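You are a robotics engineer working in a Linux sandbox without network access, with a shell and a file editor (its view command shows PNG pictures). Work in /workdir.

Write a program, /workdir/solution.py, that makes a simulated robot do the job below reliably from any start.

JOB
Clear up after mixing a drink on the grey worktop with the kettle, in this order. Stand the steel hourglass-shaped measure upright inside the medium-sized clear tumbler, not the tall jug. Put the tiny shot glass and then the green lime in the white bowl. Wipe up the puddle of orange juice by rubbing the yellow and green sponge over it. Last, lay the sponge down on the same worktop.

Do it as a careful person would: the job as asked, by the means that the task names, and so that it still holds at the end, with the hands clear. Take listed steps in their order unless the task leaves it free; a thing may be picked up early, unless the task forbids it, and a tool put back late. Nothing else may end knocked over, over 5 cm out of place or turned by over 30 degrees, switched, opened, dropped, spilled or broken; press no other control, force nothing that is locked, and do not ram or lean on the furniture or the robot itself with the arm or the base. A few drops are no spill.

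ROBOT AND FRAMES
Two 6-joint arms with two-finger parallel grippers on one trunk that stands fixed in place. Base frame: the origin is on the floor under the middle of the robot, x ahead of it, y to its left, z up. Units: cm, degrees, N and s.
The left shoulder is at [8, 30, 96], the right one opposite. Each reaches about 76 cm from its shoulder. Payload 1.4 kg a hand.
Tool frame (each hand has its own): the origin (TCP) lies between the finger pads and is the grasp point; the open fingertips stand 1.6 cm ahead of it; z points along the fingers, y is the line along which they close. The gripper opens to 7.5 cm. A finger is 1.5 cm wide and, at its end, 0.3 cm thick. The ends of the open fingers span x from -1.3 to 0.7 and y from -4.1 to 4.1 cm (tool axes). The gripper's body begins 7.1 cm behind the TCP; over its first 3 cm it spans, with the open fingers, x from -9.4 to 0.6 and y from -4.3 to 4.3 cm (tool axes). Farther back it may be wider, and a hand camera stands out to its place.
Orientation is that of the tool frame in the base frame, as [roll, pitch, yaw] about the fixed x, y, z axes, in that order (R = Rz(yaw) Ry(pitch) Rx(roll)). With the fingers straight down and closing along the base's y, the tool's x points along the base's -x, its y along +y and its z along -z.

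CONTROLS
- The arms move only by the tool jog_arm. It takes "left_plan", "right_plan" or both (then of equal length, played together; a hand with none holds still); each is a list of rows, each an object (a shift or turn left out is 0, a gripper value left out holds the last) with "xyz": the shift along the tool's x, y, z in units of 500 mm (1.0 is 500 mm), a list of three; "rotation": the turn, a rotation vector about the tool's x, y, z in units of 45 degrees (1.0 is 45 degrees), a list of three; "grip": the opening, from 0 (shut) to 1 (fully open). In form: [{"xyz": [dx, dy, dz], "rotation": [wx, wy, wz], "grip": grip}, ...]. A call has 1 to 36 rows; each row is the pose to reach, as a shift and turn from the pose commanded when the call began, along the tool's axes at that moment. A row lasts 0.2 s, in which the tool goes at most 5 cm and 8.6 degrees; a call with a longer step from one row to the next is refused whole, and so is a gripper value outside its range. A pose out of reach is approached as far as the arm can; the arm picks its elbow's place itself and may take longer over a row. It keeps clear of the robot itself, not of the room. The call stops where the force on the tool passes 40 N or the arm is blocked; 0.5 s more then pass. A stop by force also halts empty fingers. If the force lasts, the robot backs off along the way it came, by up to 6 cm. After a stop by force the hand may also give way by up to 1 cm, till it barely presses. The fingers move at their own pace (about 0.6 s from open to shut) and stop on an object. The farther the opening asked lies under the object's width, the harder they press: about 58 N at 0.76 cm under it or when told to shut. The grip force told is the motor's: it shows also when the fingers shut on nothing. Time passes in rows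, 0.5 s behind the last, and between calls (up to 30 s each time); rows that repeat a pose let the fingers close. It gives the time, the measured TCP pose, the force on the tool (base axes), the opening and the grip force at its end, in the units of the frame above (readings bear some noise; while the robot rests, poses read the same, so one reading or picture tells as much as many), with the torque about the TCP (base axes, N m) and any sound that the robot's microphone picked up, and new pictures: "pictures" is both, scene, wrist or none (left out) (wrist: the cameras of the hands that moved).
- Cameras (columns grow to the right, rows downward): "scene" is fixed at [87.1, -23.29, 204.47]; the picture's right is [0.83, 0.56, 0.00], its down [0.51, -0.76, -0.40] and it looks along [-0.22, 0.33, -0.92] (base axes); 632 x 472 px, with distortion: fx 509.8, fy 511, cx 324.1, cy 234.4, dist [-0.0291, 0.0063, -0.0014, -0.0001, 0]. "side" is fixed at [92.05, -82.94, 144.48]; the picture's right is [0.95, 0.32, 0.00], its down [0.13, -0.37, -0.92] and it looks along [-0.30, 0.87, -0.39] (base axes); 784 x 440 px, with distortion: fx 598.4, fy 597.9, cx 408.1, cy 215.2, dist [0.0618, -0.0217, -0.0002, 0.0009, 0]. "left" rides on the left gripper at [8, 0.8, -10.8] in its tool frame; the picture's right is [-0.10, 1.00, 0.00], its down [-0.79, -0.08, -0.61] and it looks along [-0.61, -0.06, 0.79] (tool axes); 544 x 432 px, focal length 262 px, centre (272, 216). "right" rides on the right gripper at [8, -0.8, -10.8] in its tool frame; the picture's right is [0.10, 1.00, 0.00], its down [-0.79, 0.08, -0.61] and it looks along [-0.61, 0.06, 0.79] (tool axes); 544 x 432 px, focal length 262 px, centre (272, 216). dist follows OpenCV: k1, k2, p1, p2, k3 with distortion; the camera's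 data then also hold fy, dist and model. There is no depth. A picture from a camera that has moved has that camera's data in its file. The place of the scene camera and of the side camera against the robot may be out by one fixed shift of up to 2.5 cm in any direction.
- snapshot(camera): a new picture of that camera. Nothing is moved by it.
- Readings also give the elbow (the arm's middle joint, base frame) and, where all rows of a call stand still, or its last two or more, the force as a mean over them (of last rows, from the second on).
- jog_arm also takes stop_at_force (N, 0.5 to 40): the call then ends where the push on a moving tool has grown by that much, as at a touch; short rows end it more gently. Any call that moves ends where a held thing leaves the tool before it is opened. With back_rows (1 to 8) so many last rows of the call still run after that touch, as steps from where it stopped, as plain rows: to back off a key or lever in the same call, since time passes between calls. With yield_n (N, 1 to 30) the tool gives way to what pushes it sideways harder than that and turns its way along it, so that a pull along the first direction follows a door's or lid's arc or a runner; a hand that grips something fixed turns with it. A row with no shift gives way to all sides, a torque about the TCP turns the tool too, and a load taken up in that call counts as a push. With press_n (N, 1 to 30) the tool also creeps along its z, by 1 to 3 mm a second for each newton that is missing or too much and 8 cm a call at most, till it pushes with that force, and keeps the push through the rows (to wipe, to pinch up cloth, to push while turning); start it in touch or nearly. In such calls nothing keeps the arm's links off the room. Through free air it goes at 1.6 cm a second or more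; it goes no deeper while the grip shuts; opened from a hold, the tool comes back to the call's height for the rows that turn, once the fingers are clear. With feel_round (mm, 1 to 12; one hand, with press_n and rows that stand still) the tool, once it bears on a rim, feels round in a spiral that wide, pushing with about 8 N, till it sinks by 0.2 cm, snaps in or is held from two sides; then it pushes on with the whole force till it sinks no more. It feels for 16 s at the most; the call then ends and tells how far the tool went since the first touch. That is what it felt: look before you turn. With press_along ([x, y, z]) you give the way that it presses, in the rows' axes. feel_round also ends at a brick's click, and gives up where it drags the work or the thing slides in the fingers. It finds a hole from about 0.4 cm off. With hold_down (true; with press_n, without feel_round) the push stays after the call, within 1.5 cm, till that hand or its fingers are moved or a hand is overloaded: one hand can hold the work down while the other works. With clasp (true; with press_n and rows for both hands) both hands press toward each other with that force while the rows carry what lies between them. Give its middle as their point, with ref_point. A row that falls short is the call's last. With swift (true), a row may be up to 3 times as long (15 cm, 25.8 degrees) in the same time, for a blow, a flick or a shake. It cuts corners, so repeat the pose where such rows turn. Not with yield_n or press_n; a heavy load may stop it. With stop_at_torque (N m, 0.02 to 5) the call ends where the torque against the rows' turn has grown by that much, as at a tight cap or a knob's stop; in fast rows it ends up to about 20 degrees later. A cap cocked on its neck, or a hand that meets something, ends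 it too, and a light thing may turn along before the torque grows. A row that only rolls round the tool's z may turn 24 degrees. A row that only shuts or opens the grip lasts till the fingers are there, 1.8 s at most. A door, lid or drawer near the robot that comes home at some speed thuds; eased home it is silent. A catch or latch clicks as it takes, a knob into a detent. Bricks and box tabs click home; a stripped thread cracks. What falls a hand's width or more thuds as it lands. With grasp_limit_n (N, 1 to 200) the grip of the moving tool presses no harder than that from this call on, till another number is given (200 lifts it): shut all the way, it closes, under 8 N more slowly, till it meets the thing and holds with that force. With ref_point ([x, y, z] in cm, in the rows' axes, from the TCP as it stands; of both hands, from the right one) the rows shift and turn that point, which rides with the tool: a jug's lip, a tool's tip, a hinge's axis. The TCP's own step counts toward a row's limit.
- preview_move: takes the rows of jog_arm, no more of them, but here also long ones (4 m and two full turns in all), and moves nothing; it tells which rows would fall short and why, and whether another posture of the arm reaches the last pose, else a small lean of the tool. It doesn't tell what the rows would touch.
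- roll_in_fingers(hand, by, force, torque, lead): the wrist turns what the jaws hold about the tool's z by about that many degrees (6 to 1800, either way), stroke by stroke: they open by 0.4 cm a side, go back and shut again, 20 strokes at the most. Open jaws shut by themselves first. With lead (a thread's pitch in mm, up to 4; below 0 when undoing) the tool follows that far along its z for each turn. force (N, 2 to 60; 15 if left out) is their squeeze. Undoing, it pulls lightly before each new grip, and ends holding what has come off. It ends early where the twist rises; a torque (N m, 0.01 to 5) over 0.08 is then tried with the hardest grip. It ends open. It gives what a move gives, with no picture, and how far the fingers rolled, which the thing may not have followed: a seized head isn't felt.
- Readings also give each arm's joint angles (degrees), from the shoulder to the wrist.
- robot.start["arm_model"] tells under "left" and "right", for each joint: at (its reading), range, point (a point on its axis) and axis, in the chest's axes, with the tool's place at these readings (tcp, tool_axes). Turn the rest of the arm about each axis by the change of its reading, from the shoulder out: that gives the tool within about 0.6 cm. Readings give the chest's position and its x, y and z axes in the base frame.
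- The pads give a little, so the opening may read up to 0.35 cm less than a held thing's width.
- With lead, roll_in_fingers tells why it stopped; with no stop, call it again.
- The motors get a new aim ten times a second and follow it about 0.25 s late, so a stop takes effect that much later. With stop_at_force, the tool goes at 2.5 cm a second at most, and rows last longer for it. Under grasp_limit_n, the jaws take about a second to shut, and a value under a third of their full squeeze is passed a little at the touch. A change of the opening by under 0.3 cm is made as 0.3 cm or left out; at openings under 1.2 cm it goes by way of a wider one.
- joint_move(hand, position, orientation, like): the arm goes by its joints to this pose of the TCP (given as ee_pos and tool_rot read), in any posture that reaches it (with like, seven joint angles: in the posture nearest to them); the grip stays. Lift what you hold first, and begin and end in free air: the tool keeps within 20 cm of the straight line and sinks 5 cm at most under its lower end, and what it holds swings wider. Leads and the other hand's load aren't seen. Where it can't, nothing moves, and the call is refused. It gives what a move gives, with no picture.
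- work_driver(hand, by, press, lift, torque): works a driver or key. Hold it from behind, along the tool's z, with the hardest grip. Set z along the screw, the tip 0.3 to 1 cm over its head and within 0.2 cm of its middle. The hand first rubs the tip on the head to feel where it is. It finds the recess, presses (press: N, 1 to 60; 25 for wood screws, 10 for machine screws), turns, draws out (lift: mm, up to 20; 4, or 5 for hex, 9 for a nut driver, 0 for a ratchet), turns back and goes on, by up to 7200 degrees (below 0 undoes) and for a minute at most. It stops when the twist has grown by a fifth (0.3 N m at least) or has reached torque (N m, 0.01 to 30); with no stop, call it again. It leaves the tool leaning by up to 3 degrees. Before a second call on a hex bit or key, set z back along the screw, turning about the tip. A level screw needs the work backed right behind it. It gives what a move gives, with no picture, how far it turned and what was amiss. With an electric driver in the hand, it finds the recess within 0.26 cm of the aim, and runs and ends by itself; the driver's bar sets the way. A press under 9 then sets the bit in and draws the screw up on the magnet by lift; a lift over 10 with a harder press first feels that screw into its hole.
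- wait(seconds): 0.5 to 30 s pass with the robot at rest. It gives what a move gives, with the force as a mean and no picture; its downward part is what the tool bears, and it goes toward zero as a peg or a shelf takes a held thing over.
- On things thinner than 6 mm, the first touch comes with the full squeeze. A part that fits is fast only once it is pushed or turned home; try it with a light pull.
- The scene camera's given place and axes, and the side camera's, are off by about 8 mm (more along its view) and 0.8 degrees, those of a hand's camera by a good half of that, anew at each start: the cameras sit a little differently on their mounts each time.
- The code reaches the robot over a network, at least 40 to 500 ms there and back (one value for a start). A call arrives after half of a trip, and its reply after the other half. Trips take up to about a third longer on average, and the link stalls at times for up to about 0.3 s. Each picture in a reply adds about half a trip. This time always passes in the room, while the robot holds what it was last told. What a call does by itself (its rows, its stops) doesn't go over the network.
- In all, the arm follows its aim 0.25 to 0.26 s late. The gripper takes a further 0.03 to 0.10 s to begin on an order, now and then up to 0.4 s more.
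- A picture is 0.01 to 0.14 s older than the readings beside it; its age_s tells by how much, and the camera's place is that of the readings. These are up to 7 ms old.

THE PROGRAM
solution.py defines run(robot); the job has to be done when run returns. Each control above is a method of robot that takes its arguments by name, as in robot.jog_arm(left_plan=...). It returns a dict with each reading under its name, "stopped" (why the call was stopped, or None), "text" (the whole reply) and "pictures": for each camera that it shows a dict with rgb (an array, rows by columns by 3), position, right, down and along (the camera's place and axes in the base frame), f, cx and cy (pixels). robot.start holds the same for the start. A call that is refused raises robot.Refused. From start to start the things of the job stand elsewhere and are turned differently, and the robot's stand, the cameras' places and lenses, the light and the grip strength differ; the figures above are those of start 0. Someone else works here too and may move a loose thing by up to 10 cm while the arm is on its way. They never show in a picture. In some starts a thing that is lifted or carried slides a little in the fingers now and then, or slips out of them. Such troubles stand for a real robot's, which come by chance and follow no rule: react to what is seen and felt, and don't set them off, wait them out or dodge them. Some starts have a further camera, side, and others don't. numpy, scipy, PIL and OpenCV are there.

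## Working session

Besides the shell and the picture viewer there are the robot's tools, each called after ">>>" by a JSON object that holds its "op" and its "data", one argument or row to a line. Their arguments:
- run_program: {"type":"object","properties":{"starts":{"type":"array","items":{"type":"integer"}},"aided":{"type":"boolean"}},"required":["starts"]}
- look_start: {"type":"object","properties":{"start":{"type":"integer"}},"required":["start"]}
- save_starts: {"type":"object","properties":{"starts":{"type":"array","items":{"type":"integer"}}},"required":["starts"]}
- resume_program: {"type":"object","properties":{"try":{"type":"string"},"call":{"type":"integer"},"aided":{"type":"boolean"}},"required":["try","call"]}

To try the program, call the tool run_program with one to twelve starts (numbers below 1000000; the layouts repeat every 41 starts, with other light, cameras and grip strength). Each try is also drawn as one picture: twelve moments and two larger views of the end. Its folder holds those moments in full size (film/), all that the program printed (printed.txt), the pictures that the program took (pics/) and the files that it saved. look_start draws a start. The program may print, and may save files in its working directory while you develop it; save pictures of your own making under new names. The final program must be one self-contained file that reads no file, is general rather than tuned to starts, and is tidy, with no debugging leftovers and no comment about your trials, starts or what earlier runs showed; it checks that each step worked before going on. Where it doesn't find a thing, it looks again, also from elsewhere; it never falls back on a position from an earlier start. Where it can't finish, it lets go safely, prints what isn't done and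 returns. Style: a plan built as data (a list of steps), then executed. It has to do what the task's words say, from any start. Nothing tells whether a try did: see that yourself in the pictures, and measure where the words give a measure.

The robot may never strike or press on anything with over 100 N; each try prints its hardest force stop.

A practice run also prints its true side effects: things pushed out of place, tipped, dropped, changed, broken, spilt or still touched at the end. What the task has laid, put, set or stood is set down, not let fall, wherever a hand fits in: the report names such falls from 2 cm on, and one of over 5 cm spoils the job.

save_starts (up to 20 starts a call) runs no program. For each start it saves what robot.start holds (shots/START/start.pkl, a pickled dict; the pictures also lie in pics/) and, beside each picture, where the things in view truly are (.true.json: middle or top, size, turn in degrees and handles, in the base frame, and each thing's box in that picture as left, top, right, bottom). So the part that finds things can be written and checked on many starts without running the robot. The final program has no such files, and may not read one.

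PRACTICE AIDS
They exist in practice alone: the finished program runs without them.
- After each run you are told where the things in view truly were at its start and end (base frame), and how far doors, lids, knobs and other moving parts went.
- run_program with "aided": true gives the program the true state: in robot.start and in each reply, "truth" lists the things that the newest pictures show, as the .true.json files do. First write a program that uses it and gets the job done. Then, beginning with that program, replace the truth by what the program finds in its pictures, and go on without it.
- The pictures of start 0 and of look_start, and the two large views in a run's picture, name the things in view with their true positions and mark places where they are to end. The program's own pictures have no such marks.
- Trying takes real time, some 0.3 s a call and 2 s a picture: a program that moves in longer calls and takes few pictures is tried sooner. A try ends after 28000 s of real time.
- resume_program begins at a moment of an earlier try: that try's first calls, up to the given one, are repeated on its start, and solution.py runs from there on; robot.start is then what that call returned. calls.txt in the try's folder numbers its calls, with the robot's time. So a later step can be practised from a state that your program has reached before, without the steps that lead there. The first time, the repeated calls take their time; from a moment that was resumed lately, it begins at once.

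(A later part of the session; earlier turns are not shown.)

```bash
cd /workdir && cat src/d_world.py src/e_eyes.py
```

```text
# -------------------------------------------------------------------------------- what the robot knows

class Cover:
    """Which body is nearest to the camera at each pixel."""

    def __init__(self, view, lens, bodies, bowl=None):
        self.view, self.lens, self.bowl = view, lens, bowl
        self.names = list(bodies)
        self.owner = np.full(view.size[::-1], -1, np.int16)
        self.depth = np.full(view.size[::-1], np.inf, np.float32)
        hulls = [(np.linalg.norm(hull.mean(0) - lens.place), k, hull)
                 for k, name in enumerate(self.names) for hull in bodies[name] if lens.depth(hull).max() > 1]
        for depth, k, hull in sorted(hulls, key=lambda entry: -entry[0]):
            polygon = cv2.convexHull(np.round(lens.project(hull)).astype(np.int32))
            for image, value in ((self.owner, k), (self.depth, float(depth))):
                cv2.fillConvexPoly(image, polygon, value)
                cv2.polylines(image, [polygon], True, value, 5)

    def sees(self, points, name=None, bulk=0.0):
        """Which points lie in the picture with no other body in front of them."""
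        pixels = self.lens.project(points)
        x, y = np.moveaxis(np.clip(np.round(pixels), 0, self.view.size - 1).astype(int), -1, 0)
        clear = self.depth[y, x] > np.linalg.norm(points - self.lens.place, axis=-1) + bulk
        if name in self.names:
            clear |= self.owner[y, x] == self.names.index(name)
        if self.bowl and name != "bowl":
            rim, (height, width) = self.bowl.foot, HOLLOWS["bowl"][-1]
            sight = self.lens.place - points
            crossing = points + sight * np.maximum(rim[2] + height - points[..., 2:], 0) / np.maximum(sight[..., 2:], 0.1)
            inside = (clear | (self.owner[y, x] == self.names.index("bowl"))) & (apart(crossing, rim) < width - 0.3)
            clear = np.where(apart(points, rim) < width, inside, clear)
        return clear & self.view.shows(pixels) & (self.lens.depth(points) > 3)


class World:
    """A Kalman filter over the things' poses and the errors of the cameras and joint readings."""

    SPREADS = {                              # shifts and turns that are expected before anything is seen
        "scene": [1.6] * 3 + [0.6] * 3,      # of the overhead camera
        "joints": [0.9, 0.9, 0.9, 2.2, 2.2, 2.2],
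        "mount": [0.45] * 3 + [0.3] * 3,     # of a hand camera
        "play": [0.15] * 3 + [0.35] * 3,     # of a hand, new with each picture
    }
    SEEN = {"puddle": 0.45, "lime": 0.45, "sponge": 0.4, "bowl": 0.35, "worktop": 0.35, "fingers": 0.3,
            "measure": 0.3, "tumbler": 0.3, "shot glass": 0.3}
    CLEAR = ("tumbler", "shot glass")

    def __init__(self, start):
        self.kinematics = {hand: Kinematics(start, hand) for hand in HANDS}
        self.state, self.spread, self.slots = np.zeros(0), np.zeros((0, 0)), {}
        self.things = {}
        self.holders = {}                    # the hands that carry things; these are kept in the tool frame
        self.renew("scene", self.SPREADS["scene"])
        for hand in HANDS:
            for part in ("joints", "mount", "play"):
                self.renew((hand, part), self.SPREADS[part])

    def renew(self, key, spreads):
        """Forget what is known of these entries of the state, or add them."""
        if key not in self.slots:
            self.slots[key] = len(self.state) + np.arange(len(spreads))
            self.state = np.pad(self.state, (0, len(spreads)))
            self.spread = np.pad(self.spread, (0, len(spreads)))
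        slot = self.slots[key]
        self.state[slot] = self.spread[slot] = self.spread[:, slot] = 0
        self.loosen(key, spreads)

    def loosen(self, key, spreads):
        self.spread[self.slots[key], self.slots[key]] += np.square(spreads)

    def put(self, thing, doubt, holder=None):
        self.forget(thing.name)
        self.things[thing.name] = thing
        if holder:
            self.holders[thing.name] = holder
        self.renew(thing.name, doubt * self.freedom(thing.name))

    def forget(self, name):
        self.things.pop(name, None)
        self.holders.pop(name, None)

    def freedom(self, name):
        """The shifts and turns that a thing can make, for each centimetre of doubt."""
        if name in self.holders:
            return np.array([1, 0.2, 1, 0, 10, 0])
        raised = name == "lime" and self.things[name].foot[2] > TOP + 0.5
        return np.array([1, 1, 0.4 * raised, 0, 0, {"lime": 10, "sponge": 5, "worktop": 0.3}.get(name, 0)])

    def thing(self, name, state=None):
        change, thing = (self.state if state is None else state)[self.slots[name]], self.things[name]
        rotation = turn(change[3:])
        foot = rotation @ thing.foot if name in self.holders else thing.foot
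        return Thing(name, foot + change[:3], rotation @ thing.axes, thing.border)

    def standing(self):
        return [self.thing(name) for name in self.things if name not in self.holders]

    def load(self, hand):
        return next((self.thing(name) for name, holder in self.holders.items() if holder == hand), None)

    def true_pose(self, hand, reply, state=None):
        """Where the tool truly is when it reads so."""
        state = self.state if state is None else state
        arm, play = self.kinematics[hand], state[self.slots[hand, "play"]]
        place, axes = arm.forward(arm.inverse(*tool_pose(reply, hand))[0] + state[self.slots[hand, "joints"]])
        return place + play[:3], turn(play[3:]) @ axes

    def read_joints(self, hand, place, axes):
        """How the joints read when the tool truly is there."""
        play = self.state[self.slots[hand, "play"]]
        joints = self.kinematics[hand].inverse(place - play[:3], turn(-play[3:]) @ axes)[0]
        return joints - self.state[self.slots[hand, "joints"]]

    def lens(self, view, state=None, in_hand=False):
        """A picture's camera in the base frame, or a hand camera in its tool's frame."""
        state = self.state if state is None else state
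        if view.camera == "scene":
            error = state[self.slots["scene"]]
            return view.lens.at(view.lens.place + error[:3], turn(error[3:]) @ view.lens.axes)
        read_place, read_axes = tool_pose(view.reply, view.camera)
        error = state[self.slots[view.camera, "mount"]]
        place = read_axes.T @ (view.lens.place - read_place) + error[:3]
        axes = turn(error[3:]) @ read_axes.T @ view.lens.axes
        if in_hand:
            return view.lens.at(place, axes)
        tool_place, tool_axes = self.true_pose(view.camera, view.reply, state)
        return view.lens.at(tool_place + tool_axes @ place, tool_axes @ axes)

    def cover(self, view, without=()):
        bodies = {thing.name: thing.hulls() for thing in self.standing() if thing.name not in self.CLEAR + without}
        for hand, arm in self.kinematics.items():
            place, axes = self.true_pose(hand, view.reply)
            bodies[hand] = [place + hull @ axes.T for hull in hand_hulls(view.reply[hand + "_finger_gap"])]
            if self.load(hand):
                bodies[hand] += [place + hull @ axes.T for hull in self.load(hand).hulls()]
            if view.camera != hand:
                joints = np.vstack([arm.skeleton(arm.inverse(place, axes)[0]), place + axes @ [-4.4, 0, -9]])
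                ball = unit(grid([-1, 0, 1], [-1, 0, 1], [-1, 0, 1]))
                bodies[hand] += [np.vstack([a + 4.5 * ball, b + 4.5 * ball]) for a, b in zip(joints, joints[1:])]
                bodies[hand] += [place + (ball * r + [x, y, z]) @ axes.T for x, y, z, r in hand_balls(GAP)[-4:]]
        return Cover(view, self.lens(view), bodies, self.thing("bowl") if "bowl" in bodies else None)

    def track(self, view, name, cover=None, doubt=0.0, spotted=False):
        """Search a picture for a thing's outline near where it is expected, and learn from it.

        With `doubt` the thing may have been moved about that far; a thing that has been `spotted`
        in this very picture is not searched for. Returns how well the outline was seen, or None
        if it is out of sight.
        """
        hand, in_hand = view.camera, name == "fingers" or name in self.holders
        keys = ["scene"] if hand == "scene" else [(hand, "mount")] + [(hand, "joints"), (hand, "play")] * (not in_hand)
        slots = np.concatenate([self.slots[key] for key in keys + [name] if key in self.slots])
        lens = self.lens(view, in_hand=in_hand)
        edges = finger_outline(view.reply[hand + "_finger_gap"]) if name == "fingers" else self.thing(name).outline(lens.place)
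        points = np.vstack([edge[1] for edge in edges])
        if name == "fingers":
            shown = view.shows(lens.project(points))
        elif in_hand:
            shown = Cover(view, lens, {hand: hand_hulls(view.reply[hand + "_finger_gap"])}).sees(points, bulk=4)
        else:
            shown = cover.sees(points, name)
        if shown.sum() < max(12, (0.2 if in_hand else 0.35) * len(shown)):
            return None
        kinds, normals = (v[shown] for v in outline_normals(lens, edges))
        own = points[shown] if name == "fingers" else self.thing(name).own(points[shown])

        def pixels(change):
            state = self.state.copy()
            state[slots] += change
            return self.lens(view, state, in_hand).project(own if name == "fingers" else self.thing(name, state).world(own))

        def fitted(spreads):
            spread = self.spread[np.ix_(slots, slots)] + np.diag(np.pad(spreads, (len(slots) - 6, 0)) ** 2)
            scope = np.diag(np.pad(0.2 * self.freedom(name), (len(slots) - 6, 0)) ** 2) if spotted else spread
            return OutlineFit(view, pixels, kinds, normals, spread, scope)

        fit = fitted(np.zeros(6))
        if doubt:
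            moved = fitted(doubt * self.freedom(name))
            if moved.score > max(fit.score + 0.06, self.SEEN[name] + 0.12):
                self.loosen(name, doubt * self.freedom(name))
                fit = moved
        if fit.score > self.SEEN[name]:
            gain = self.spread[:, slots] @ fit.rows.T @ np.linalg.inv(fit.total)
            self.state = self.state + gain @ fit.surprise
            self.spread = self.spread - gain @ fit.total @ gain.T
        return fit.score


def outline_normals(lens, edges):
    """Each outline point's kind of edge and its outward normal in the picture."""
    points, tangents, out = (np.vstack([edge[k] for edge in edges]) for k in (1, 2, 3))
    pixels = lens.project(points)
    normals = unit(lens.project(points + 0.02 * unit(tangents)) - pixels)[:, ::-1] * [1, -1]
    normals *= np.sign(((lens.project(points + 0.02 * unit(out)) - pixels) * normals).sum(-1, keepdims=True))
    return np.concatenate([[edge[0]] * len(edge[1]) for edge in edges]), normals


class OutlineFit:
    """Fits an outline to a picture. `pixels` gives its points for a change of some parameters."""

    def __init__(self, view, pixels, kinds, normals, spread, scope):
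        self.view, self.pixels, self.kinds, self.normals, self.spread = view, pixels, kinds, normals, spread
        self.change = np.zeros(len(spread))
        self.search(scope)
        for reach in (4.5, 3.0, 2.0)[kinds[0] not in ("green", "lime"):]:
            self.refine(reach)
        self.score = float(self.grade(self.pixels(self.change)))

    def strength(self, pixels):
        """Edge strengths at pixels of shape (..., points, 2)."""
        result = np.zeros(pixels.shape[:-1], np.float32)
        for kind in set(self.kinds):
            these = self.kinds == kind
            result[..., these] = self.view.edge(kind, pixels[..., these, :], self.normals[these])
        return result * self.view.shows(pixels, 1)

    def grade(self, pixels):
        strength = self.strength(pixels)
        return (strength / (1 + abs(strength))).mean(-1)

    def linearise(self):
        now = self.pixels(self.change)
        steps = 0.01 * np.eye(len(self.change))
        return now, np.stack([(self.pixels(self.change + step) - now) / 0.01 for step in steps], -1)

    def search(self, scope):
        """Try the outline on a grid along the three ways in which it is least certain."""
        now, slopes = self.linearise()
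        values, vectors = np.linalg.eigh(scope)
        root = vectors * np.sqrt(np.maximum(values, 0))
        _, sizes, ways = np.linalg.svd(np.einsum("ni,nij->nj", self.normals, slopes) @ root, full_matrices=False)
        sizes, ways = sizes[:3] * np.sqrt(2 / len(now)), ways[:3]
        centre, half = np.zeros(3), np.full(3, 3.5)
        while True:
            step = max(1.2, (np.prod(np.maximum(2 * half * sizes, 1.2)) / 9000) ** (1 / 3))
            counts = np.floor(half * sizes / step).astype(int)
            tries = centre + grid(*[np.arange(-n, n + 1) * step / max(size, 1e-6) for n, size in zip(counts, sizes)])
            changes = tries @ ways @ root.T
            shifts = (changes @ slopes.reshape(-1, len(root)).T).astype(np.float32)
            grades = self.grade(now.astype(np.float32) + shifts.reshape(len(tries), -1, 2))
            best = (grades - 0.006 * np.square(tries).sum(1)).argmax()
            centre, half = tries[best], 2 * step / np.maximum(sizes, 1e-6)
            if step <= 1.2:
                self.change = changes[best]
                return

    def refine(self, reach):
        """Match each point to the nearest edge along its normal, and solve for the parameters."""
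        now, slopes = self.linearise()
        offsets = np.arange(-reach, reach + 0.01, 0.25)
        strength = self.strength(now + offsets[:, None, None] * self.normals)
        peaks = np.zeros_like(strength)
        peaks[1:-1] = np.where((strength[1:-1] >= strength[:-2]) & (strength[1:-1] > strength[2:]), strength[1:-1], 0)
        peaks = peaks / (1 + abs(peaks)) * np.exp(-0.5 * (offsets[:, None] / reach) ** 2)
        found, quality = offsets[peaks.argmax(0)], peaks.max(0)
        self.rows = np.einsum("ni,nij->nj", self.normals, slopes)
        self.surprise = found + self.rows @ self.change
        shared = np.column_stack([self.normals, np.ones(len(now))]) * 0.45
        expected = self.rows @ self.spread @ self.rows.T + shared @ shared.T
        misfit = found
        for _ in range(3):
            noise = np.where(quality > 0.2, 0.35 * (1 + misfit ** 2) / np.maximum(quality, 0.2), 1e4)
            self.total = expected + np.diag(noise)
            weights = np.linalg.solve(self.total, self.surprise)
            misfit = noise * weights
        self.change = self.spread @ self.rows.T @ weights


class Eyes:
    """Turns pictures into knowledge of the world."""

    FOUND = {"bowl": 0.3, "kettle": 0.2, "mug": 0.4, "tumbler": 0.3, "shot glass": 0.5, "measure": 0.55}
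    HOMES = {"measure": "tumbler", "shot glass": "bowl", "lime": "bowl"}

    def __init__(self, world):
        self.world = world
        self.mirages = []                    # finds that a closer look did not bear out

    def open(self, reply, camera):
        """A picture, balanced against the worktop's grey."""
        world, view = self.world, View(reply, camera)
        if camera != "scene":
            world.renew((camera, "play"), world.SPREADS["play"])
            world.loosen((camera, "joints"), 0.12)
        if "worktop" not in world.things:
            view.balance(view.lens.project(grid(np.arange(50, 80), np.arange(-25, 25), [TOP])))
            corner, yaw = find_worktop(view, view.lens)
            world.put(Thing("worktop", corner, turn(UP * yaw)), 3.0)
        cells = world.thing("worktop").world(grid(np.arange(1, 50, 1.5), np.arange(-70, -5, 1.5), [0]))
        view.balance(world.lens(view).project(cells[world.cover(view).sees(cells)]))
        return view

    def follow(self, view, watched=()):
        """Track all that a picture shows. Returns the scores of the things that should show."""
        world, scores = self.world, {}
        load = world.load(view.camera)
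        if load:
            scores[load.name] = world.track(view, load.name, doubt=0.7)
        elif view.camera != "scene":
            world.track(view, "fingers")
        cover = world.cover(view)
        for name in sorted(world.SEEN, key=lambda name: name in watched):
            if name in world.things and name not in world.holders:
                scores[name] = world.track(view, name, cover, doubt=1.0 * (name in watched))
        return {name: score for name, score in scores.items() if score is not None}

    def find(self, view, names):
        """Search a whole picture for these things. Returns the names of those that were found."""
        world = self.world
        plan = Overhead(view, world.lens(view), world.thing("worktop"))
        found = []
        for name in ("puddle", "lime", "sponge", "bowl", "kettle", "mug", "tumbler", "shot glass", "measure"):
            if name in names:
                thing = self.spot(plan, name, [n for n in names if n not in found])
                if thing:
                    world.put(thing, 3.0)
                    found.append(name)
        cover = world.cover(view)
        for name in found:
            if name in world.SEEN:
                world.track(view, name, cover, spotted=True)
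        return found

    def spot(self, plan, name, unknown):
        """The thing as the plan shows it, on the worktop or in its container, or None."""
        world = self.world
        home = world.thing(self.HOMES[name]) if self.HOMES.get(name) in world.things else None
        if name == "puddle":
            puddle = plan.find_puddle()
            return puddle and Thing(name, puddle[0], np.eye(3), puddle[1])
        if name in ("lime", "sponge"):
            blob = plan.find_blob(name)
            if blob and home and within(blob[0], home):
                blob = plan.find_blob(name, HOLLOWS[home.name][0][0] + 0.4)
            return blob and Thing(name, blob[0], turn(UP * blob[1]))
        rims = plan.cells + UP * PROFILES[name][-1][0]
        free = world.cover(plan.view, tuple(unknown)).sees(rims, bulk=50)
        for thing in world.standing() + self.mirages:
            if thing.name in PROFILES and (thing.name not in unknown or any(thing is m for m in self.mirages)):
                if self.HOMES.get(thing.name) != name:
                    free &= apart(plan.cells, thing.foot) > radius(thing.name) + radius(name) - 0.5
        options = [plan.best_ring(name, free)]
        if home:
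            floor, room = HOLLOWS[home.name][0]
            inside = apart(plan.cells, home.foot) < room - 1
            inside &= world.cover(plan.view, tuple(unknown)).sees(rims + UP * floor)
            options.append(plan.best_ring(name, inside, floor))
        foot, score = max(options, key=lambda option: option[1])
        if score < self.FOUND[name]:
            return None
        return Thing(name, foot, turn(UP * (plan.handle_yaw(name, foot) if name in BOXES else 0.0)))


def radius(name):
    return max(r for _, r in PROFILES[name])


def apart(points, other):
    """Distance in plan."""
    return np.linalg.norm((points - other)[..., :2], axis=-1)


def within(point, container):
    return apart(point, container.foot) < HOLLOWS[container.name][-1][1] - 1
```

```bash
cd /workdir && cat src/f_planner.py src/g_arm.py
```

```text
# ---------------------------------------------------------------------------------------- planning

@dataclass(frozen=True)
class Grip:
    """How a thing is held."""
    heights: tuple                           # of the grasp point above its foot, the safest first
    width: float
    force: float
    skews: tuple = ()                        # allowed angles between the hand's heading and its long axis
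    sways: tuple = (0,)                      # allowed slopes of the line along which the fingers close

    @property
    def opening(self):
        return min(self.width + 2.2, GAP)


GRIPS = {
    "measure": Grip((7.8, 8.4), 4.2, 35),
    "shot glass": Grip((4.5, 5.4), 4.6, 35),
    "lime": Grip((2.6, 3.3), 4.75, 25, (0, -15, 15, -30, 30), (0, -12, 12)),
    "sponge": Grip((2.3,), 6.0, 15, (0,), (0, -10, 10, -20, 20)),
}


@dataclass
class Goal:
    """Places where a thing may be set down."""
    feet: np.ndarray
    costs: np.ndarray
    entry: float                             # height of its foot from which it goes straight down
    tilts: tuple = (0,)                      # by how much it may be tilted as it is let go
    support: str = "worktop"
    yaws: np.ndarray = None                  # how it may be turned, if that matters
    strokes: np.ndarray = None               # shifts that it must be able to make there


@dataclass
class Move:
    """A hand's pose at a thing; `held` is that thing in the tool frame."""
    cost: float
    hand: str = None
    place: np.ndarray = None
    axes: np.ndarray = None
    held: Thing = None
    path: list = None                        # the way down to a set-down


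def leaned(axes, angle):
    """The tool's axes with the fingers raised by an angle."""
    return axes @ turn(np.multiply.outer(angle, [0, -1.0, 0]))


def seen_from(thing, place, axes):
    return Thing(thing.name, axes.T @ (thing.foot - place), axes.T @ thing.axes)


class Planner:
    """Chooses poses and routes by reach and clearance among the things as they stand now."""

    SPARE = 0.7                              # reach that is always kept in hand

    def __init__(self, world, without=None):
        self.arms = world.kinematics
        self.errors = {hand: world.state[world.slots[hand, "joints"]] for hand in HANDS}
        self.things = {thing.name: thing for thing in world.standing() if thing.name not in ("puddle", without)}

    def spare(self, hand, place, axes):
        return self.arms[hand].spare(place, axes, self.errors[hand])

    def distance(self, points, ignored=()):
        middle = points.reshape(-1, 3).mean(0)
        extent = apart(points, middle).max() + 18
        return np.min([thing.distance(points) for name, thing in self.things.items()
                       if name == "worktop" or (name not in ignored and apart(thing.foot, middle) < extent)], axis=0)

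    def clearance(self, hand, place, axes, gap):
        """The least distance from the hand and its arm to anything, for arrays of poses."""
        arm, balls = self.arms[hand], hand_balls(round(gap, 1))
        bones = arm.skeleton(arm.inverse(place, axes)[0])
        links = np.einsum("kb,nbi->nki", [[0, 1, 0, 0], [0, .7, .3, 0], [0, .35, .65, 0], [0, 0, 1, 0], [0, 0, 0, 1]], bones)
        points = np.concatenate([place[:, None] + apply(axes[:, None], balls[:, :3]), links], 1)
        return (self.distance(points) - np.r_[balls[:, 3], [4.5] * 5]).min(1)

    def load_clearance(self, place, axes, held, support=None):
        points = place[:, None] + apply(axes[:, None], np.unique(np.vstack(held.hulls()), axis=0))
        if support:
            points = points + UP * np.maximum(TOP + 2 - points[..., 2:], 0)
        return self.distance(points, (support,)).min(1)

    def costs(self, hand, place, axes, gap):
        """What speaks against each pose; infinite where it cannot be taken."""
        spare = self.spare(hand, place, axes)
        costs, able = np.full(len(place), np.inf), spare > self.SPARE
        if able.any():
            clear = self.clearance(hand, place[able], axes[able], gap)
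            costs[able] = np.where(clear > 0, np.maximum(1.6 - clear, 0) ** 2 + np.maximum(2.5 - spare[able], 0) ** 2 / 3, np.inf)
        return costs

    def awkwardness(self, hand, place, axes):
        joints = self.arms[hand].inverse(place, axes)[0]
        lean = np.degrees(np.arccos(np.clip(-axes[:, 2, 2], -1, 1)))
        return ((lean - 30) / 35) ** 2 + ((joints[:, 4] - 90) / 50) ** 2 + (joints[:, 5] / 90) ** 2

    def grasps(self, thing):
        """All ways to take a thing, the best first, each with a key for how it then sits in the hand."""
        grip = GRIPS[thing.name]
        headings = (thing.yaw + np.add.outer([0, 180], grip.skews).ravel()) if grip.skews else round_angles(30)
        options = grid(headings, np.arange(-40, 86, 5), grip.sways, grip.heights)
        axes = attitude(options[:, 0], options[:, 1]) @ turn(np.outer(options[:, 2], [1, 0, 0]))
        place = thing.world(np.outer(options[:, 3], UP))
        skews = (options[:, 0] - thing.yaw + 90) % 180 - 90 if grip.skews else 0
        moves = []
        for hand in HANDS:
            costs = np.maximum(self.costs(hand, place, axes, grip.opening),
                               self.costs(hand, *self.stand_off(hand, place, axes), grip.opening))
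            costs += self.awkwardness(hand, place, axes) + (options[:, 2] / 12) ** 2 + (skews / 20) ** 2
            costs += 1.5 * (options[:, 3] - grip.heights[0])
            moves += [(Move(costs[k], hand, place[k], axes[k]), (hand, *options[k, 1:]))
                      for k in np.flatnonzero(np.isfinite(costs))]
        return sorted(moves, key=lambda move: move[0].cost)

    def grasp(self, thing, goal):
        """The best way to take a thing so that it can then be brought to the goal."""
        best, onward = Move(np.inf), {}
        for move, key in self.grasps(thing):
            if move.cost >= best.cost:
                break
            move.held = seen_from(thing, move.place, move.axes)
            if key not in onward:
                onward[key] = self.set_down(move.hand, move.held, goal, best.cost - move.cost).cost
            move.cost += onward[key]
            best = move if move.cost < best.cost else best
        return best

    def set_down(self, hand, held, goal, limit=np.inf):
        """The best way to bring what a hand holds to the goal."""
        options = grid(np.arange(len(goal.feet)), round_angles(30) if goal.yaws is None else goal.yaws, goal.tilts)
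        which, pivot = options[:, 0].astype(int), UP * LIME[2] * (held.name == "lime")
        axes = leaned(turn(np.outer(options[:, 1], UP)) @ held.axes.T, options[:, 2])
        place = goal.feet[which] + pivot - axes @ held.world(pivot)
        costs = goal.costs[which] + (options[:, 2] / (1 + max(goal.tilts))) ** 2 + self.awkwardness(hand, place, axes)
        able = (costs < limit) & (self.spare(hand, place, axes) > self.SPARE)
        place, axes, costs, gap = place[able], axes[able], costs[able], GRIPS[held.name].width + 0.8
        strain = self.costs(hand, place, axes, gap)
        best = Move(limit)
        for k in np.argsort(costs + strain)[:40]:
            if not costs[k] + strain[k] < best.cost:
                break
            way_out = self.stand_off(hand, place[k], axes[k], np.array([0.3, 0.6, 1]))
            worst = max(strain[k], self.costs(hand, *way_out, gap).max())
            if goal.strokes is not None:
                strokes = place[k] + goal.strokes, np.tile(axes[k], (len(goal.strokes), 1, 1))
                clear = self.load_clearance(*strokes, held, goal.support).min()
                worst = max(worst, self.costs(hand, *strokes, gap).max()) + (np.inf if clear < 0.3 else max(1.5 - clear, 0) ** 2)
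            for slant in (0, 10, 20):
                path = self.way_down(place[k], axes[k], held, goal.entry, slant)
                cost = costs[k] + slant / 15 + max(worst, self.costs(hand, *path, gap).max())
                if cost < best.cost:
                    best = Move(cost, hand, place[k], axes[k], held, list(zip(*path)))
        return best if best.hand else Move(np.inf)

    @staticmethod
    def way_down(place, axes, held, entry, slant):
        """Poses in which a load sinks from the entry height, coming upright from a slant."""
        foot, shares = place + axes @ held.foot, np.linspace(1, 0, 7)
        slanted = leaned(axes, slant * np.maximum(1.2 * shares - 0.2, 0))
        rise = max(entry - foot[2], 2.0) + 0.035 * slant
        return foot + np.outer(rise * shares, UP) - slanted @ held.foot, slanted

    def within_reach(self, hand, place, axes, most=45):
        """The poses with their fingers raised, by `most` at most, as far as is needed to reach them."""
        angles = np.arange(0, most + 1, 2.5)
        able = self.spare(hand, place[..., None, :], leaned(axes[..., None, :, :], angles)) > self.SPARE + 0.4
        return place, leaned(axes, np.where(able.any(-1), angles[able.argmax(-1)], most))

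    def stand_off(self, hand, place, axes, share=1.0):
        """The pose from which the hand comes in to a grasp and to which it withdraws, or a share of the way."""
        shift = 4.0 * UP - 3.0 * axes[..., :, 2]
        far = self.within_reach(hand, place + shift, axes, 12.5)[1]
        raised = np.degrees(np.arcsin(-(far[..., :, 2] * axes[..., :, 0]).sum(-1)))
        return place + np.asarray(share)[..., None] * shift, leaned(axes, raised * share)

    def route(self, hand, start, end, gap, held=None):
        """Poses between which the joints can go straight, from start to end, clear of everything."""
        arm = self.arms[hand]
        nodes = []
        for place, axes in (start, end):
            inward = unit((arm.foot - place) * [1, 1, 0])
            poses = [self.within_reach(hand, place + UP * rise + inward * back, axes)
                     for rise, back in grid([0, 3, 6, 10, 15], [0, 5, 10, 18])[1:]]
            nodes.append([(place, axes)] + [pose for pose in poses if self.spare(hand, *pose) > self.SPARE])
        joints = [np.array([arm.inverse(*pose)[0] for pose in poses]) for poses in nodes]
        ends = np.array([start[0], end[0]])

        def clear(place, axes):
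            clearance = self.clearance(hand, place, axes, gap)
            return np.minimum(clearance, self.load_clearance(place, axes, held)) if held else clearance

        at_ends = clear(ends, np.array([start[1], end[1]])) - 0.3

        def leg(a, b, margin):
            length = np.linalg.norm(arm.forward(a)[0] - arm.forward(b)[0]) + abs(a - b).max() / 4
            place, axes = arm.forward(np.linspace(a, b, int(length / 1.5) + 2))
            needed = np.minimum(margin, (at_ends + 0.25 * np.linalg.norm(place[:, None] - ends, axis=-1)).min(1))
            overhang = np.maximum(3 - self.things["worktop"].own(place)[:, 0], 0).mean() if held else 0
            return length * (1 + overhang) if (clear(place, axes) >= needed).all() else np.inf

        for margin in (2.5, 1.5, 0.7):
            out, home = (np.array([leg(side[0], node, margin) for node in side]) for side in joints)
            spans = np.linalg.norm(np.array([p for p, _ in nodes[0]])[:, None] - [p for p, _ in nodes[1]], axis=-1)
            least, best = out[:, None] + spans + home, (np.inf,)
            for i, j in zip(*np.unravel_index(np.argsort(least, axis=None), least.shape)):
                if not least[i, j] < best[0] - 8:
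                    break
                best = min(best, (out[i] + leg(joints[0][i], joints[1][j], margin) + home[j], i, j))
            if np.isfinite(best[0]):
                return [nodes[0][best[1]], nodes[1][best[2]], end]
        raise Trouble("no clear route")


# ------------------------------------------------------------------------------------------- moving

class Arm:
    """Drives one hand to true poses, making up for its joints' friction and sag."""

    FRICTION = np.array([0.15, 0.45, 0.45, 0.35, 0.3, 0.27])     # by how much each joint trails

    def __init__(self, job, hand):
        self.job, self.world, self.hand = job, job.world, hand
        self.kinematics = job.world.kinematics[hand]
        self.trim = np.zeros(6)
        self.start_afresh()

    def start_afresh(self):
        self.command = tool_pose(self.job.reply, self.hand)
        self.aim, self.way = self.joints, np.zeros(6)
        self.trim = np.zeros(6)

    @property
    def joints(self):
        return self.kinematics.inverse(*tool_pose(self.job.reply, self.hand))[0]

    @property
    def pose(self):
        return self.world.true_pose(self.hand, self.job.reply)

    @property
    def gap(self):
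        return self.job.reply[self.hand + "_finger_gap"]

    @property
    def gripping(self):
        return self.job.reply[self.hand + "_grasp_force"] > 2

    def jog(self, rows, **options):
        self.job.reply = self.job.robot.jog_arm(**{self.hand + "_plan": rows}, **options)
        return self.job.reply["stopped"] or ("out of reach" if "out of reach" in self.job.reply["text"] else None)

    def follow(self, poses, pace=3.5, gap=None, learn=True, **options):
        """Go through these poses at `pace` cm a row. Returns why the arm stopped short, or None."""
        commands = []
        for pose in poses:
            goal = self.world.read_joints(self.hand, *pose)
            places, axes = self.kinematics.forward(np.linspace(self.aim, goal, 9))
            shift = np.linalg.norm(np.diff(places, axis=0), axis=1).max()
            angle = np.linalg.norm(turn_of(axes[1:] @ axes[:-1].transpose(0, 2, 1)), axis=1).max()
            steps = int(8 * max(shift, angle / 1.7) / pace) + 1
            self.way = np.clip(self.way + (goal - self.aim) / 0.15, -1, 1)
            commands += list(np.linspace(self.aim, goal, steps + 1)[1:] + self.trim + self.way * self.FRICTION)
            self.aim = goal
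        commands = self.limited(list(zip(*self.kinematics.forward(np.array(commands + commands[-1:])))))
        for first in range(0, len(commands), 36):
            place, axes = self.command
            rows = [{"xyz": (axes.T @ (p - place) / 50).tolist(), "rotation": (turn_of(axes.T @ a) / 45).tolist()}
                    for p, a in commands[first:first + 36]]
            if gap is not None:
                rows[0]["grip"] = min(gap / GAP, 1.0)
            stopped = self.jog(rows, **options)
            if stopped:
                self.start_afresh()
                return stopped
            self.command = commands[first:first + 36][-1]
        if learn:
            self.trim = np.clip(self.trim + 0.8 * (self.aim - self.joints), -4, 4)
        return None

    def limited(self, commands):
        """The commands with steps put in wherever one is longer than a row may be."""
        result = [self.command]
        for place, axes in commands:
            last_place, last_axes = result[-1]
            rotation = turn_of(last_axes.T @ axes)
            steps = int(max(np.linalg.norm(place - last_place) / 4.8, np.linalg.norm(rotation) / 8.3)) + 1
            result += [(last_place + (place - last_place) * k / steps, last_axes @ turn(rotation * k / steps))
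                       for k in range(1, steps + 1)]
        return result[1:]

    def move(self, poses, pace=3.5, **options):
        stopped = self.follow(poses, pace, **options)
        if stopped:
            raise Trouble(f"the {self.hand} arm was stopped: {stopped}")

    def settle(self, pose, tolerance=0.2, pace=1.5):
        """Go to a near pose and correct what is left over."""
        for _ in range(4):
            self.move([pose], pace)
            if np.linalg.norm(self.pose[0] - pose[0]) < tolerance:
                return

    def stand_off(self, place, axes, share=1.0):
        return Planner(self.world).stand_off(self.hand, place, axes, share)

    def travel(self, pose, gap=None):
        load = self.world.load(self.hand)
        route = Planner(self.world).route(self.hand, self.pose, pose, max(self.gap, gap or 0), load)
        self.move(route, 2.5 if load else 3.5, gap=gap)

    def grip(self, gap, force=None):
        options = {"grasp_limit_n": force} if force else {}
        self.jog([{"grip": float(np.clip(gap / GAP, 0, 1))}] * 2, **options)
```

```bash
cd /workdir && cat src/h_job.py dev/z_debug.py dev/replay.py
```

```text
# -------------------------------------------------------------------------------------------- goals

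def in_tumbler(job):
    tumbler, (floor, _) = job.world.thing("tumbler"), HOLLOWS["tumbler"][0]
    return Goal(tumbler.world([UP * floor]), np.zeros(1), TOP + tumbler.height + 1.8, (0, -4, 4), "tumbler")


def at_side_of_bowl(job):
    """On the bowl's floor, far from the robot, so that there is room for the lime."""
    bowl, angles = job.world.thing("bowl"), round_angles(8)
    feet = bowl.foot + UP * HOLLOWS["bowl"][0][0] + 1.2 * compass(angles)
    return Goal(feet, 0.5 - 0.5 * np.cos(np.radians(angles)), TOP + bowl.height + 2.0, (0, -4, 4), "bowl")


def low_in_bowl(job):
    """Wherever the lime lies in the bowl beside the shot glass; the lower, the better."""
    bowl, glass = job.world.thing("bowl"), job.world.thing("shot glass")
    columns = bowl.foot + grid(np.arange(-4, 4.1, 0.8), np.arange(-4, 4.1, 0.8), [0])
    middles = columns[apart(columns, bowl.foot) < 4.3, None] + np.outer(np.arange(3.3, 9, 0.1), UP)
    fits = np.minimum(bowl.distance(middles) - 0.1, glass.distance(middles) - 0.3) > LIME[2]
    lowest = np.array([column[fit.argmax()] for column, fit in zip(middles, fits) if fit.any()])
    feet = np.vstack([lowest + UP * (lift - LIME[2]) for lift in (0.0, 0.8, 1.6)])
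    costs = 1.5 * (feet[:, 2] - feet[:, 2].min())
    return Goal(feet, costs, TOP + bowl.height + 2.5, (0, -15, 15, -30, 30), "bowl")


def on_puddle(job):
    puddle = job.world.thing("puddle")
    shifts = np.vstack([np.zeros(3), 1.5 * compass(round_angles(6))])
    return Goal(puddle.foot + shifts, np.linalg.norm(shifts, axis=1), TOP + 3.0, strokes=2.5 * compass(round_angles(12)))


def free_spots(job, name, near):
    """Bare places in the front part of the worktop, the nearer to a point the better."""
    worktop, room = job.world.thing("worktop"), 7.5 if name == "sponge" else 5.5
    feet = worktop.world(grid(np.arange(room - 0.5, 20, 3), np.arange(room + 1 - WORKTOP[1], -12, 3), [0]))
    clear = np.min([apart(feet, thing.foot) - 5 if thing.name == "puddle" else thing.distance(feet + 3 * UP)
                    for thing in job.world.standing() if thing.name not in ("worktop", name)], axis=0)
    costs = np.where(clear > room, apart(feet, near) / 12 + np.maximum(room + 3 - clear, 0) / 2, np.inf)
    best = np.argsort(costs)[:min(np.isfinite(costs).sum(), 30)]
    return Goal(feet[best], costs[best], TOP + 3.0)


def on_worktop(job):
    return free_spots(job, "sponge", job.sponge_home)


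# ---------------------------------------------------------------------------------------------- job

class Job:
    """The skills that the steps are made of."""

    PARKED = np.array([0, -38, 108, 62, 90, 0.0])
    LOOSE = ("measure", "tumbler", "shot glass", "bowl", "lime", "sponge")
    ALL = LOOSE + ("puddle", "kettle", "mug")

    def __init__(self, robot):
        self.robot, self.reply = robot, robot.start
        self.world = World(robot.start)
        self.eyes = Eyes(self.world)
        self.arms = {hand: Arm(self, hand) for hand in HANDS}
        self.sponge_home = None

    def view(self, camera):
        self.arms[camera if camera in HANDS else "left"].jog(
            [{"xyz": [0, 0, 0]}], pictures="wrist" if camera in HANDS else "scene")
        return self.eyes.open(self.reply, camera)

    def park_pose(self, hand):
        return self.world.kinematics[hand].forward(self.PARKED)

    def parked(self, hand):
        return np.linalg.norm(self.arms[hand].pose[0] - self.park_pose(hand)[0]) < 4

    def park(self, *hands):
        for hand in hands:
            if not self.parked(hand):
                self.arms[hand].travel(self.park_pose(hand))

    def get_ready(self):
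        """Lift both hands clear, find everything and let each arm learn its errors."""
        planner = Planner(self.world)
        for hand, arm in self.arms.items():
            place, axes = arm.pose
            rise = [planner.within_reach(hand, place + UP * z, axes) for z in np.arange(2, 105 - place[2], 3)]
            arm.move(rise + [self.park_pose(hand)], gap=GAP)
        self.eyes.find(self.view("scene"), self.ALL)
        self.sponge_home = self.world.thing("sponge").foot
        middle = np.mean([self.world.thing(name).foot for name in self.LOOSE], axis=0)
        for hand, arm in self.arms.items():
            for pose in self.viewpoints(hand, middle):
                arm.travel(pose)
                self.eyes.follow(self.view(hand))
            self.park(hand)

    def viewpoints(self, hand, target):
        """High poses from which a hand's camera sees what is around a point."""
        foot = self.world.kinematics[hand].foot * [1, 1, 0]
        toward = np.sign(foot[1])
        for distance, swing, roll in ((32, 0, 0), (42, -12 * toward, 20 * toward)):
            place = foot + distance * compass(bearing(target - foot) + swing) + 111 * UP
            lean = np.degrees(np.arctan2(apart(place, target) + 13, 26)) - 20
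            yield Planner(self.world).within_reach(hand, place, attitude(bearing(target - place), lean, roll))

    def look(self, hand, *watched):
        """Look from a hand and from above; make sure that the watched things are where they are thought."""
        self.arms[hand].jog([{"xyz": [0, 0, 0]}], pictures="both")
        close = self.eyes.follow(self.eyes.open(self.reply, hand), watched)
        scene = self.eyes.open(self.reply, "scene")
        above = self.eyes.follow(scene, watched)
        lost = [name for name in self.LOOSE if above.get(name, 1) < World.SEEN[name] and close.get(name, 0) < 0.5]
        if lost:
            self.eyes.find(scene, lost)
        for name in watched:
            if name in lost or max(close.get(name, 0), above.get(name, 0) - 0.2) < World.SEEN[name]:
                raise Trouble(f"the {name} is not where it was")

    def survey(self):
        self.park(*(hand for hand in HANDS if not self.world.load(hand)))
        scene = self.view("scene")
        scores = self.eyes.follow(scene, self.LOOSE)
        self.eyes.find(scene, [name for name in self.LOOSE if name not in self.world.holders
                               and (name not in self.world.things or scores.get(name, 1) < World.SEEN[name] + 0.15)])

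    def fetch(self, name, goal):
        """Take a thing in a way that suits the goal, by way of another spot if need be. Returns the arm."""
        if name in self.world.holders:
            return self.arms[self.world.holders[name]]
        if name not in self.world.things:
            raise Trouble(f"the {name} is not to be seen")
        move = Planner(self.world, name).grasp(self.world.thing(name), goal(self))
        if move.cost > 12:
            stopover = self.stopover(name, goal, move.cost)
            if stopover:
                self.set_down(self.take(name, stopover[0]), lambda job: stopover[1])
                move = Planner(self.world, name).grasp(self.world.thing(name), goal(self))
        if not move.hand:
            raise Trouble(f"the {name} cannot be reached")
        return self.take(name, move)

    def stopover(self, name, goal, limit):
        """A grasp and a spot where a thing can be put down and taken anew for the goal, or None."""
        planner, thing = Planner(self.world, name), self.world.thing(name)
        spots = free_spots(self, name, self.world.thing("worktop").world([8, 0, 0]) * [1, 0, 1])
        best = None
        for foot in spots.feet[::3]:
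            radials = [bearing(foot - arm.foot) for arm in planner.arms.values()]
            for yaw in radials if GRIPS[name].skews else [0.0]:
                via = Goal(foot[None], np.zeros(1), spots.entry, (0, -15, 15, -30, 30) if name == "lime" else (0,),
                           yaws=yaw + np.add.outer([0, 180], [0, -12, 12]).ravel() if GRIPS[name].skews else None)
                first = planner.grasp(thing, via)
                if first.cost < limit:
                    cost = first.cost + planner.grasp(Thing(name, foot, turn(UP * yaw)), goal(self)).cost
                    if cost < limit:
                        best, limit = (first, via), cost
            if limit < 10:
                break
        return best

    def take(self, name, move):
        arm, grip = self.arms[move.hand], GRIPS[name]
        self.park(*(hand for hand in HANDS if hand != move.hand))

        def grasp_pose():
            thing = self.world.thing(name)
            axes = thing.axes @ move.held.axes.T
            place = thing.foot - axes @ move.held.foot
            if np.linalg.norm(place - move.place) > 2.0:
                raise Trouble(f"the {name} has been moved")
            return place, axes

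        arm.travel(arm.stand_off(move.place, move.axes), grip.opening)
        self.look(move.hand, name)
        arm.settle(arm.stand_off(*grasp_pose(), 0.5), 0.3)
        self.look(move.hand, name)
        arm.settle(grasp_pose())
        held = seen_from(self.world.thing(name), *arm.pose)
        arm.grip(0, grip.force)
        if not grip.width * 0.6 < arm.gap < grip.width + 0.9:
            raise Trouble(f"the fingers did not close on the {name}")
        held.foot[1] -= held.world(UP * grip.heights[0])[1]
        self.world.put(held, 0.3, move.hand)
        place, axes = arm.pose
        arm.move([arm.stand_off(place, axes, share) for share in (0.3, 0.6, 1.0)], 1.5)
        self.look(move.hand)
        return arm

    def bring(self, arm, goal, *watched):
        """Carry a load to just above its goal. Returns the tool's pose for setting it down."""
        move = None
        for stage in (0, 0, 4):
            plan = Planner(self.world).set_down(arm.hand, self.world.load(arm.hand), goal(self))
            if not plan.hand:
                raise Trouble("the load cannot be brought there")
            if move is None:
                arm.travel(plan.path[0])
            else:
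                arm.move(plan.path[:stage + 1], 1.5)
                arm.settle(plan.path[stage])
            move = plan
            self.look(arm.hand, *watched)
        return Planner(self.world).set_down(arm.hand, self.world.load(arm.hand), goal(self))

    def set_down(self, arm, goal):
        support = goal(self).support
        move = self.bring(arm, goal, *[support] * (support != "worktop"))
        arm.settle(move.path[-2])
        arm.follow([move.path[-1]], 0.7, learn=False)
        held, (place, axes) = self.world.load(arm.hand), arm.pose
        arm.grip(GRIPS[held.name].width + 0.8)
        foot = move.place + move.axes @ held.foot
        foot[:2] = (place + axes @ held.foot)[:2]
        self.world.put(Thing(held.name, foot, turn(UP * bearing(axes @ held.axes[:, 0]))), 0.4)
        arm.move([arm.stand_off(place, axes, share) for share in (0.2, 0.4, 0.7, 1.0)], 1.0)
        self.look(arm.hand)

    def carry(self, name, goal):
        self.set_down(self.fetch(name, goal), goal)

    def wipe(self, name, goal):
        arm = self.fetch(name, goal)
        move = self.bring(arm, goal)
        arm.settle(move.path[-1])
        circle = [(move.place + stroke, move.axes) for stroke in goal(self).strokes]
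        arm.move(circle * 2 + [move.path[-1]], 1.3, learn=False, press_n=6, press_along=(move.axes.T @ -UP).tolist())
        arm.start_afresh()
        arm.move([(move.place + 3 * UP, move.axes)], 1.5)
        self.look(arm.hand)
        self.world.forget("puddle")

    def recover(self):
        """Get the hands clear after a trouble, and find out how things stand."""
        for hand, arm in self.arms.items():
            load = self.world.load(hand)
            if load and arm.gap < 0.6 * GRIPS[load.name].width:
                self.world.forget(load.name)
            if not self.world.load(hand) and not self.parked(hand):
                place, axes = arm.pose
                if arm.gripping:
                    arm.grip(min(arm.gap + 1.0, GAP))
                arm.follow([arm.stand_off(place, axes, share) for share in (0.3, 0.6, 1.0)], 1.5)
        self.survey()

    def perform(self, step):
        """Do a step and check it, with fresh tries after troubles. Returns whether it is done."""
        for attempt in range(5):
            try:
                if attempt:
                    self.recover()
                    if step.done(self, step.thing):
                        return True
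                step.action(self, step.thing, step.goal)
                self.survey()
                if step.done(self, step.thing):
                    return True
            except Trouble as trouble:
                print(f"{step.words}: {trouble}")
        return False


def is_home(job, name):
    world, home = job.world, Eyes.HOMES[name]
    return name in world.things and name not in world.holders and within(world.thing(name).foot, world.thing(home))


def is_dry(job, name):
    return "puddle" not in job.world.things


def is_down(job, name):
    return name in job.world.things and name not in job.world.holders


@dataclass
class Step:
    words: str
    action: callable
    thing: str
    goal: callable
    done: callable


PLAN = [
    Step("stand the measure in the tumbler", Job.carry, "measure", in_tumbler, is_home),
    Step("put the shot glass in the bowl", Job.carry, "shot glass", at_side_of_bowl, is_home),
    Step("put the lime in the bowl", Job.carry, "lime", low_in_bowl, is_home),
    Step("wipe up the puddle", Job.wipe, "sponge", on_puddle, is_dry),
    Step("lay the sponge on the worktop", Job.carry, "sponge", on_worktop, is_down),
]


def run(robot):
    job = Job(robot)
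    job.get_ready()
    for number, step in enumerate(PLAN):
        if not job.perform(step):
            print("Not done:", "; ".join(step.words for step in PLAN[number:]))
            return


# ---- development harness
import os, pickle, time, traceback
_LOG = []; _LAST = {}; _N = [0]; _REC = []
def _log(*a): _LOG.append(' '.join(str(x) for x in a))
def _draw(W, v):
    im = np.ascontiguousarray(v.reply['pictures'][v.camera]['rgb'][..., ::-1]).copy()
    for n in list(W.things) + ['fingers']:
        if n in ('kettle', 'mug'): continue
        inh = n == 'fingers' or n in W.holders
        if inh and (v.camera == 'scene' or W.holders.get(n, v.camera) != v.camera): continue
        lens = W.lens(v, in_hand=inh)
        E = finger_outline(v.reply[v.camera + '_finger_gap']) if n == 'fingers' else W.thing(n).outline(lens.place)
        P = np.vstack([e[1] for e in E])
        for p in lens.project(P[lens.depth(P) > 2])[::(2 if v.camera == 'scene' else 1)]:
            cv2.circle(im, tuple(int(x) for x in np.round(p * 8)), 5, (0, 0, 255), -1, cv2.LINE_AA, 3)
    return im
def _f(x): return '[' + ' '.join(f'{v:.1f}' for v in np.ravel(x)) + ']'
_follow, _find, _arm_follow, _run = Eyes.follow, Eyes.find, Arm.follow, run
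def _shot(self, view, what):
    _N[0] += 1; os.makedirs('ov', exist_ok=True)
    cv2.imwrite(f'ov/{_N[0]:03d}_{view.camera}.jpg', _draw(self.world, view))
    W = self.world
    extra = '' if view.camera == 'scene' else ' J' + _f(W.state[W.slots[view.camera, 'joints']]) + ' P' + _f(W.state[W.slots[view.camera, 'play']])
    if W.load(view.camera): extra += ' held ' + _f(W.load(view.camera).foot) + _f(W.load(view.camera).axes[:, 2] * 57.3)
    for n in W.things:
        if n in W.holders or n in ('kettle', 'mug'): _LAST.pop(n, None); continue
        f = W.thing(n).foot
        if n not in _LAST or np.linalg.norm(f - _LAST[n]) > 0.5:
            if n in _LAST or 'FIND' not in what: extra += f' {n[:3]}>' + _f(f)
            _LAST[n] = f
    _log(f'  #{_N[0]} {view.camera}', what, extra)
def _follow2(self, view, *a, **k):
    s = _follow(self, view, *a, **k); _shot(self, view, ' '.join(f'{n[:3]}{v * 100:.0f}' for n, v in s.items())); return s
def _find2(self, view, names, *a, **k):
    s = _find(self, view, names, *a, **k)
    if names: _shot(self, view, f'FIND {list(names)} -> ' + ' '.join(n[:3] + _f(self.world.thing(n).foot) for n in s))
    return s
def _arm_follow2(self, poses, *a, **k):
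    s = _arm_follow(self, poses, *a, **k); p, R = self.pose; r = self.job.reply
    _log(f"{len(_REC):3d} t{r['time']:.0f} {self.hand[0]} to", _f(poses[-1][0]), f'L{np.degrees(np.arccos(-R[2, 2])):.0f} err', _f((p - poses[-1][0]) * 10), 'mm', _f(turn_of(R @ poses[-1][1].T)), 'F', _f(r[self.hand + '_force']), 'gap', self.gap, s or '')
    return s
Eyes.follow, Eyes.find, Arm.follow = _follow2, _find2, _arm_follow2
def _wrap(name):
    f = getattr(Job, name)
    def g(self, *a, **k):
        _log('==', name, *[x if isinstance(x, str) else '' for x in a]); return f(self, *a, **k)
    setattr(Job, name, g)
for _n in ('take', 'set_down', 'wipe', 'survey', 'stopover', 'recover'):
    if hasattr(Job, _n): _wrap(_n)
_tinit = Trouble.__init__
def _tinit2(self, *a): _log('!! TROUBLE', *a); _tinit(self, *a)
Trouble.__init__ = _tinit2
class _Spy:
    def __init__(s, robot): s.robot, s.start, s.Refused = robot, robot.start, robot.Refused
    def __getattr__(s, n):
        def call(**k):
            r = getattr(s.robot, n)(**k); _REC.append((n, k, r))
            plan = k.get('left_plan') or k.get('right_plan') or [{}]
            if 'xyz' not in plan[0]: _log(f'{len(_REC):3d} grip', k.get('grasp_limit_n', ''), plan[0], 'gaps', r['left_finger_gap'], r['right_finger_gap'], r['left_grasp_force'], r['right_grasp_force'], r['stopped'] or '')
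            for line in r.get('text', '').split('\n'):
                if 'sound' in line.lower() or 'heard' in line.lower(): _log('   SOUND', line[:150])
            return r
        return call
def run(robot):
    try: _run(_Spy(robot))
    except Exception: _log(traceback.format_exc()); print('CRASH', traceback.format_exc()[-300:])
    finally:
        open('log.txt', 'w').write('\n'.join(_LOG) + '\n')
        for _, _, r in _REC:
            for p in (r.get('pictures') or {}).values(): p['rgb'] = cv2.imencode('.png', p['rgb'])[1]
        pickle.dump((robot.start, _REC), open('rec.pkl', 'wb'))
"""replay.py RUN : feed the recorded replies to the current code (vision changes only); writes /tmp/rp/log.txt, ov/"""
import os,sys,pickle,glob,shutil
os.environ['OMP_NUM_THREADS']='1'; os.environ['OPENBLAS_NUM_THREADS']='1'
run_dir=os.path.abspath(sys.argv[1])
shutil.rmtree('/tmp/rp',ignore_errors=True); os.makedirs('/tmp/rp'); os.chdir('/tmp/rp')
exec(open(sys.argv[2] if len(sys.argv)>2 else '/workdir/solution.py').read())
start,rec=pickle.load(open(run_dir+'/rec.pkl','rb'))
class End(BaseException): pass
class Fake:
    Refused=RuntimeError
    def __init__(s): s.start=start; s.k=0
    def kind(s,k):
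        plan=k.get('left_plan') or k.get('right_plan') or [{}]
        return 'pic' if k.get('pictures') else 'grip' if 'xyz' not in plan[0] else 'move'
    def jog_arm(s,**k):
        kind=s.kind(k)
        if s.k>=len(rec): raise End
        if kind=='move':
            if s.kind(rec[s.k][1])=='move': s.k+=1
        else:
            while s.k<len(rec) and s.kind(rec[s.k][1])!=kind: s.k+=1
            if s.k>=len(rec): raise End
            s.k+=1
        r=dict(rec[s.k-1][2]); r['pictures']={c:dict(p,rgb=cv2.imdecode(p['rgb'],1)) for c,p in (r.get('pictures') or {}).items()} if kind=='pic' else {}
        return r
try: run(Fake())
except End: pass
```

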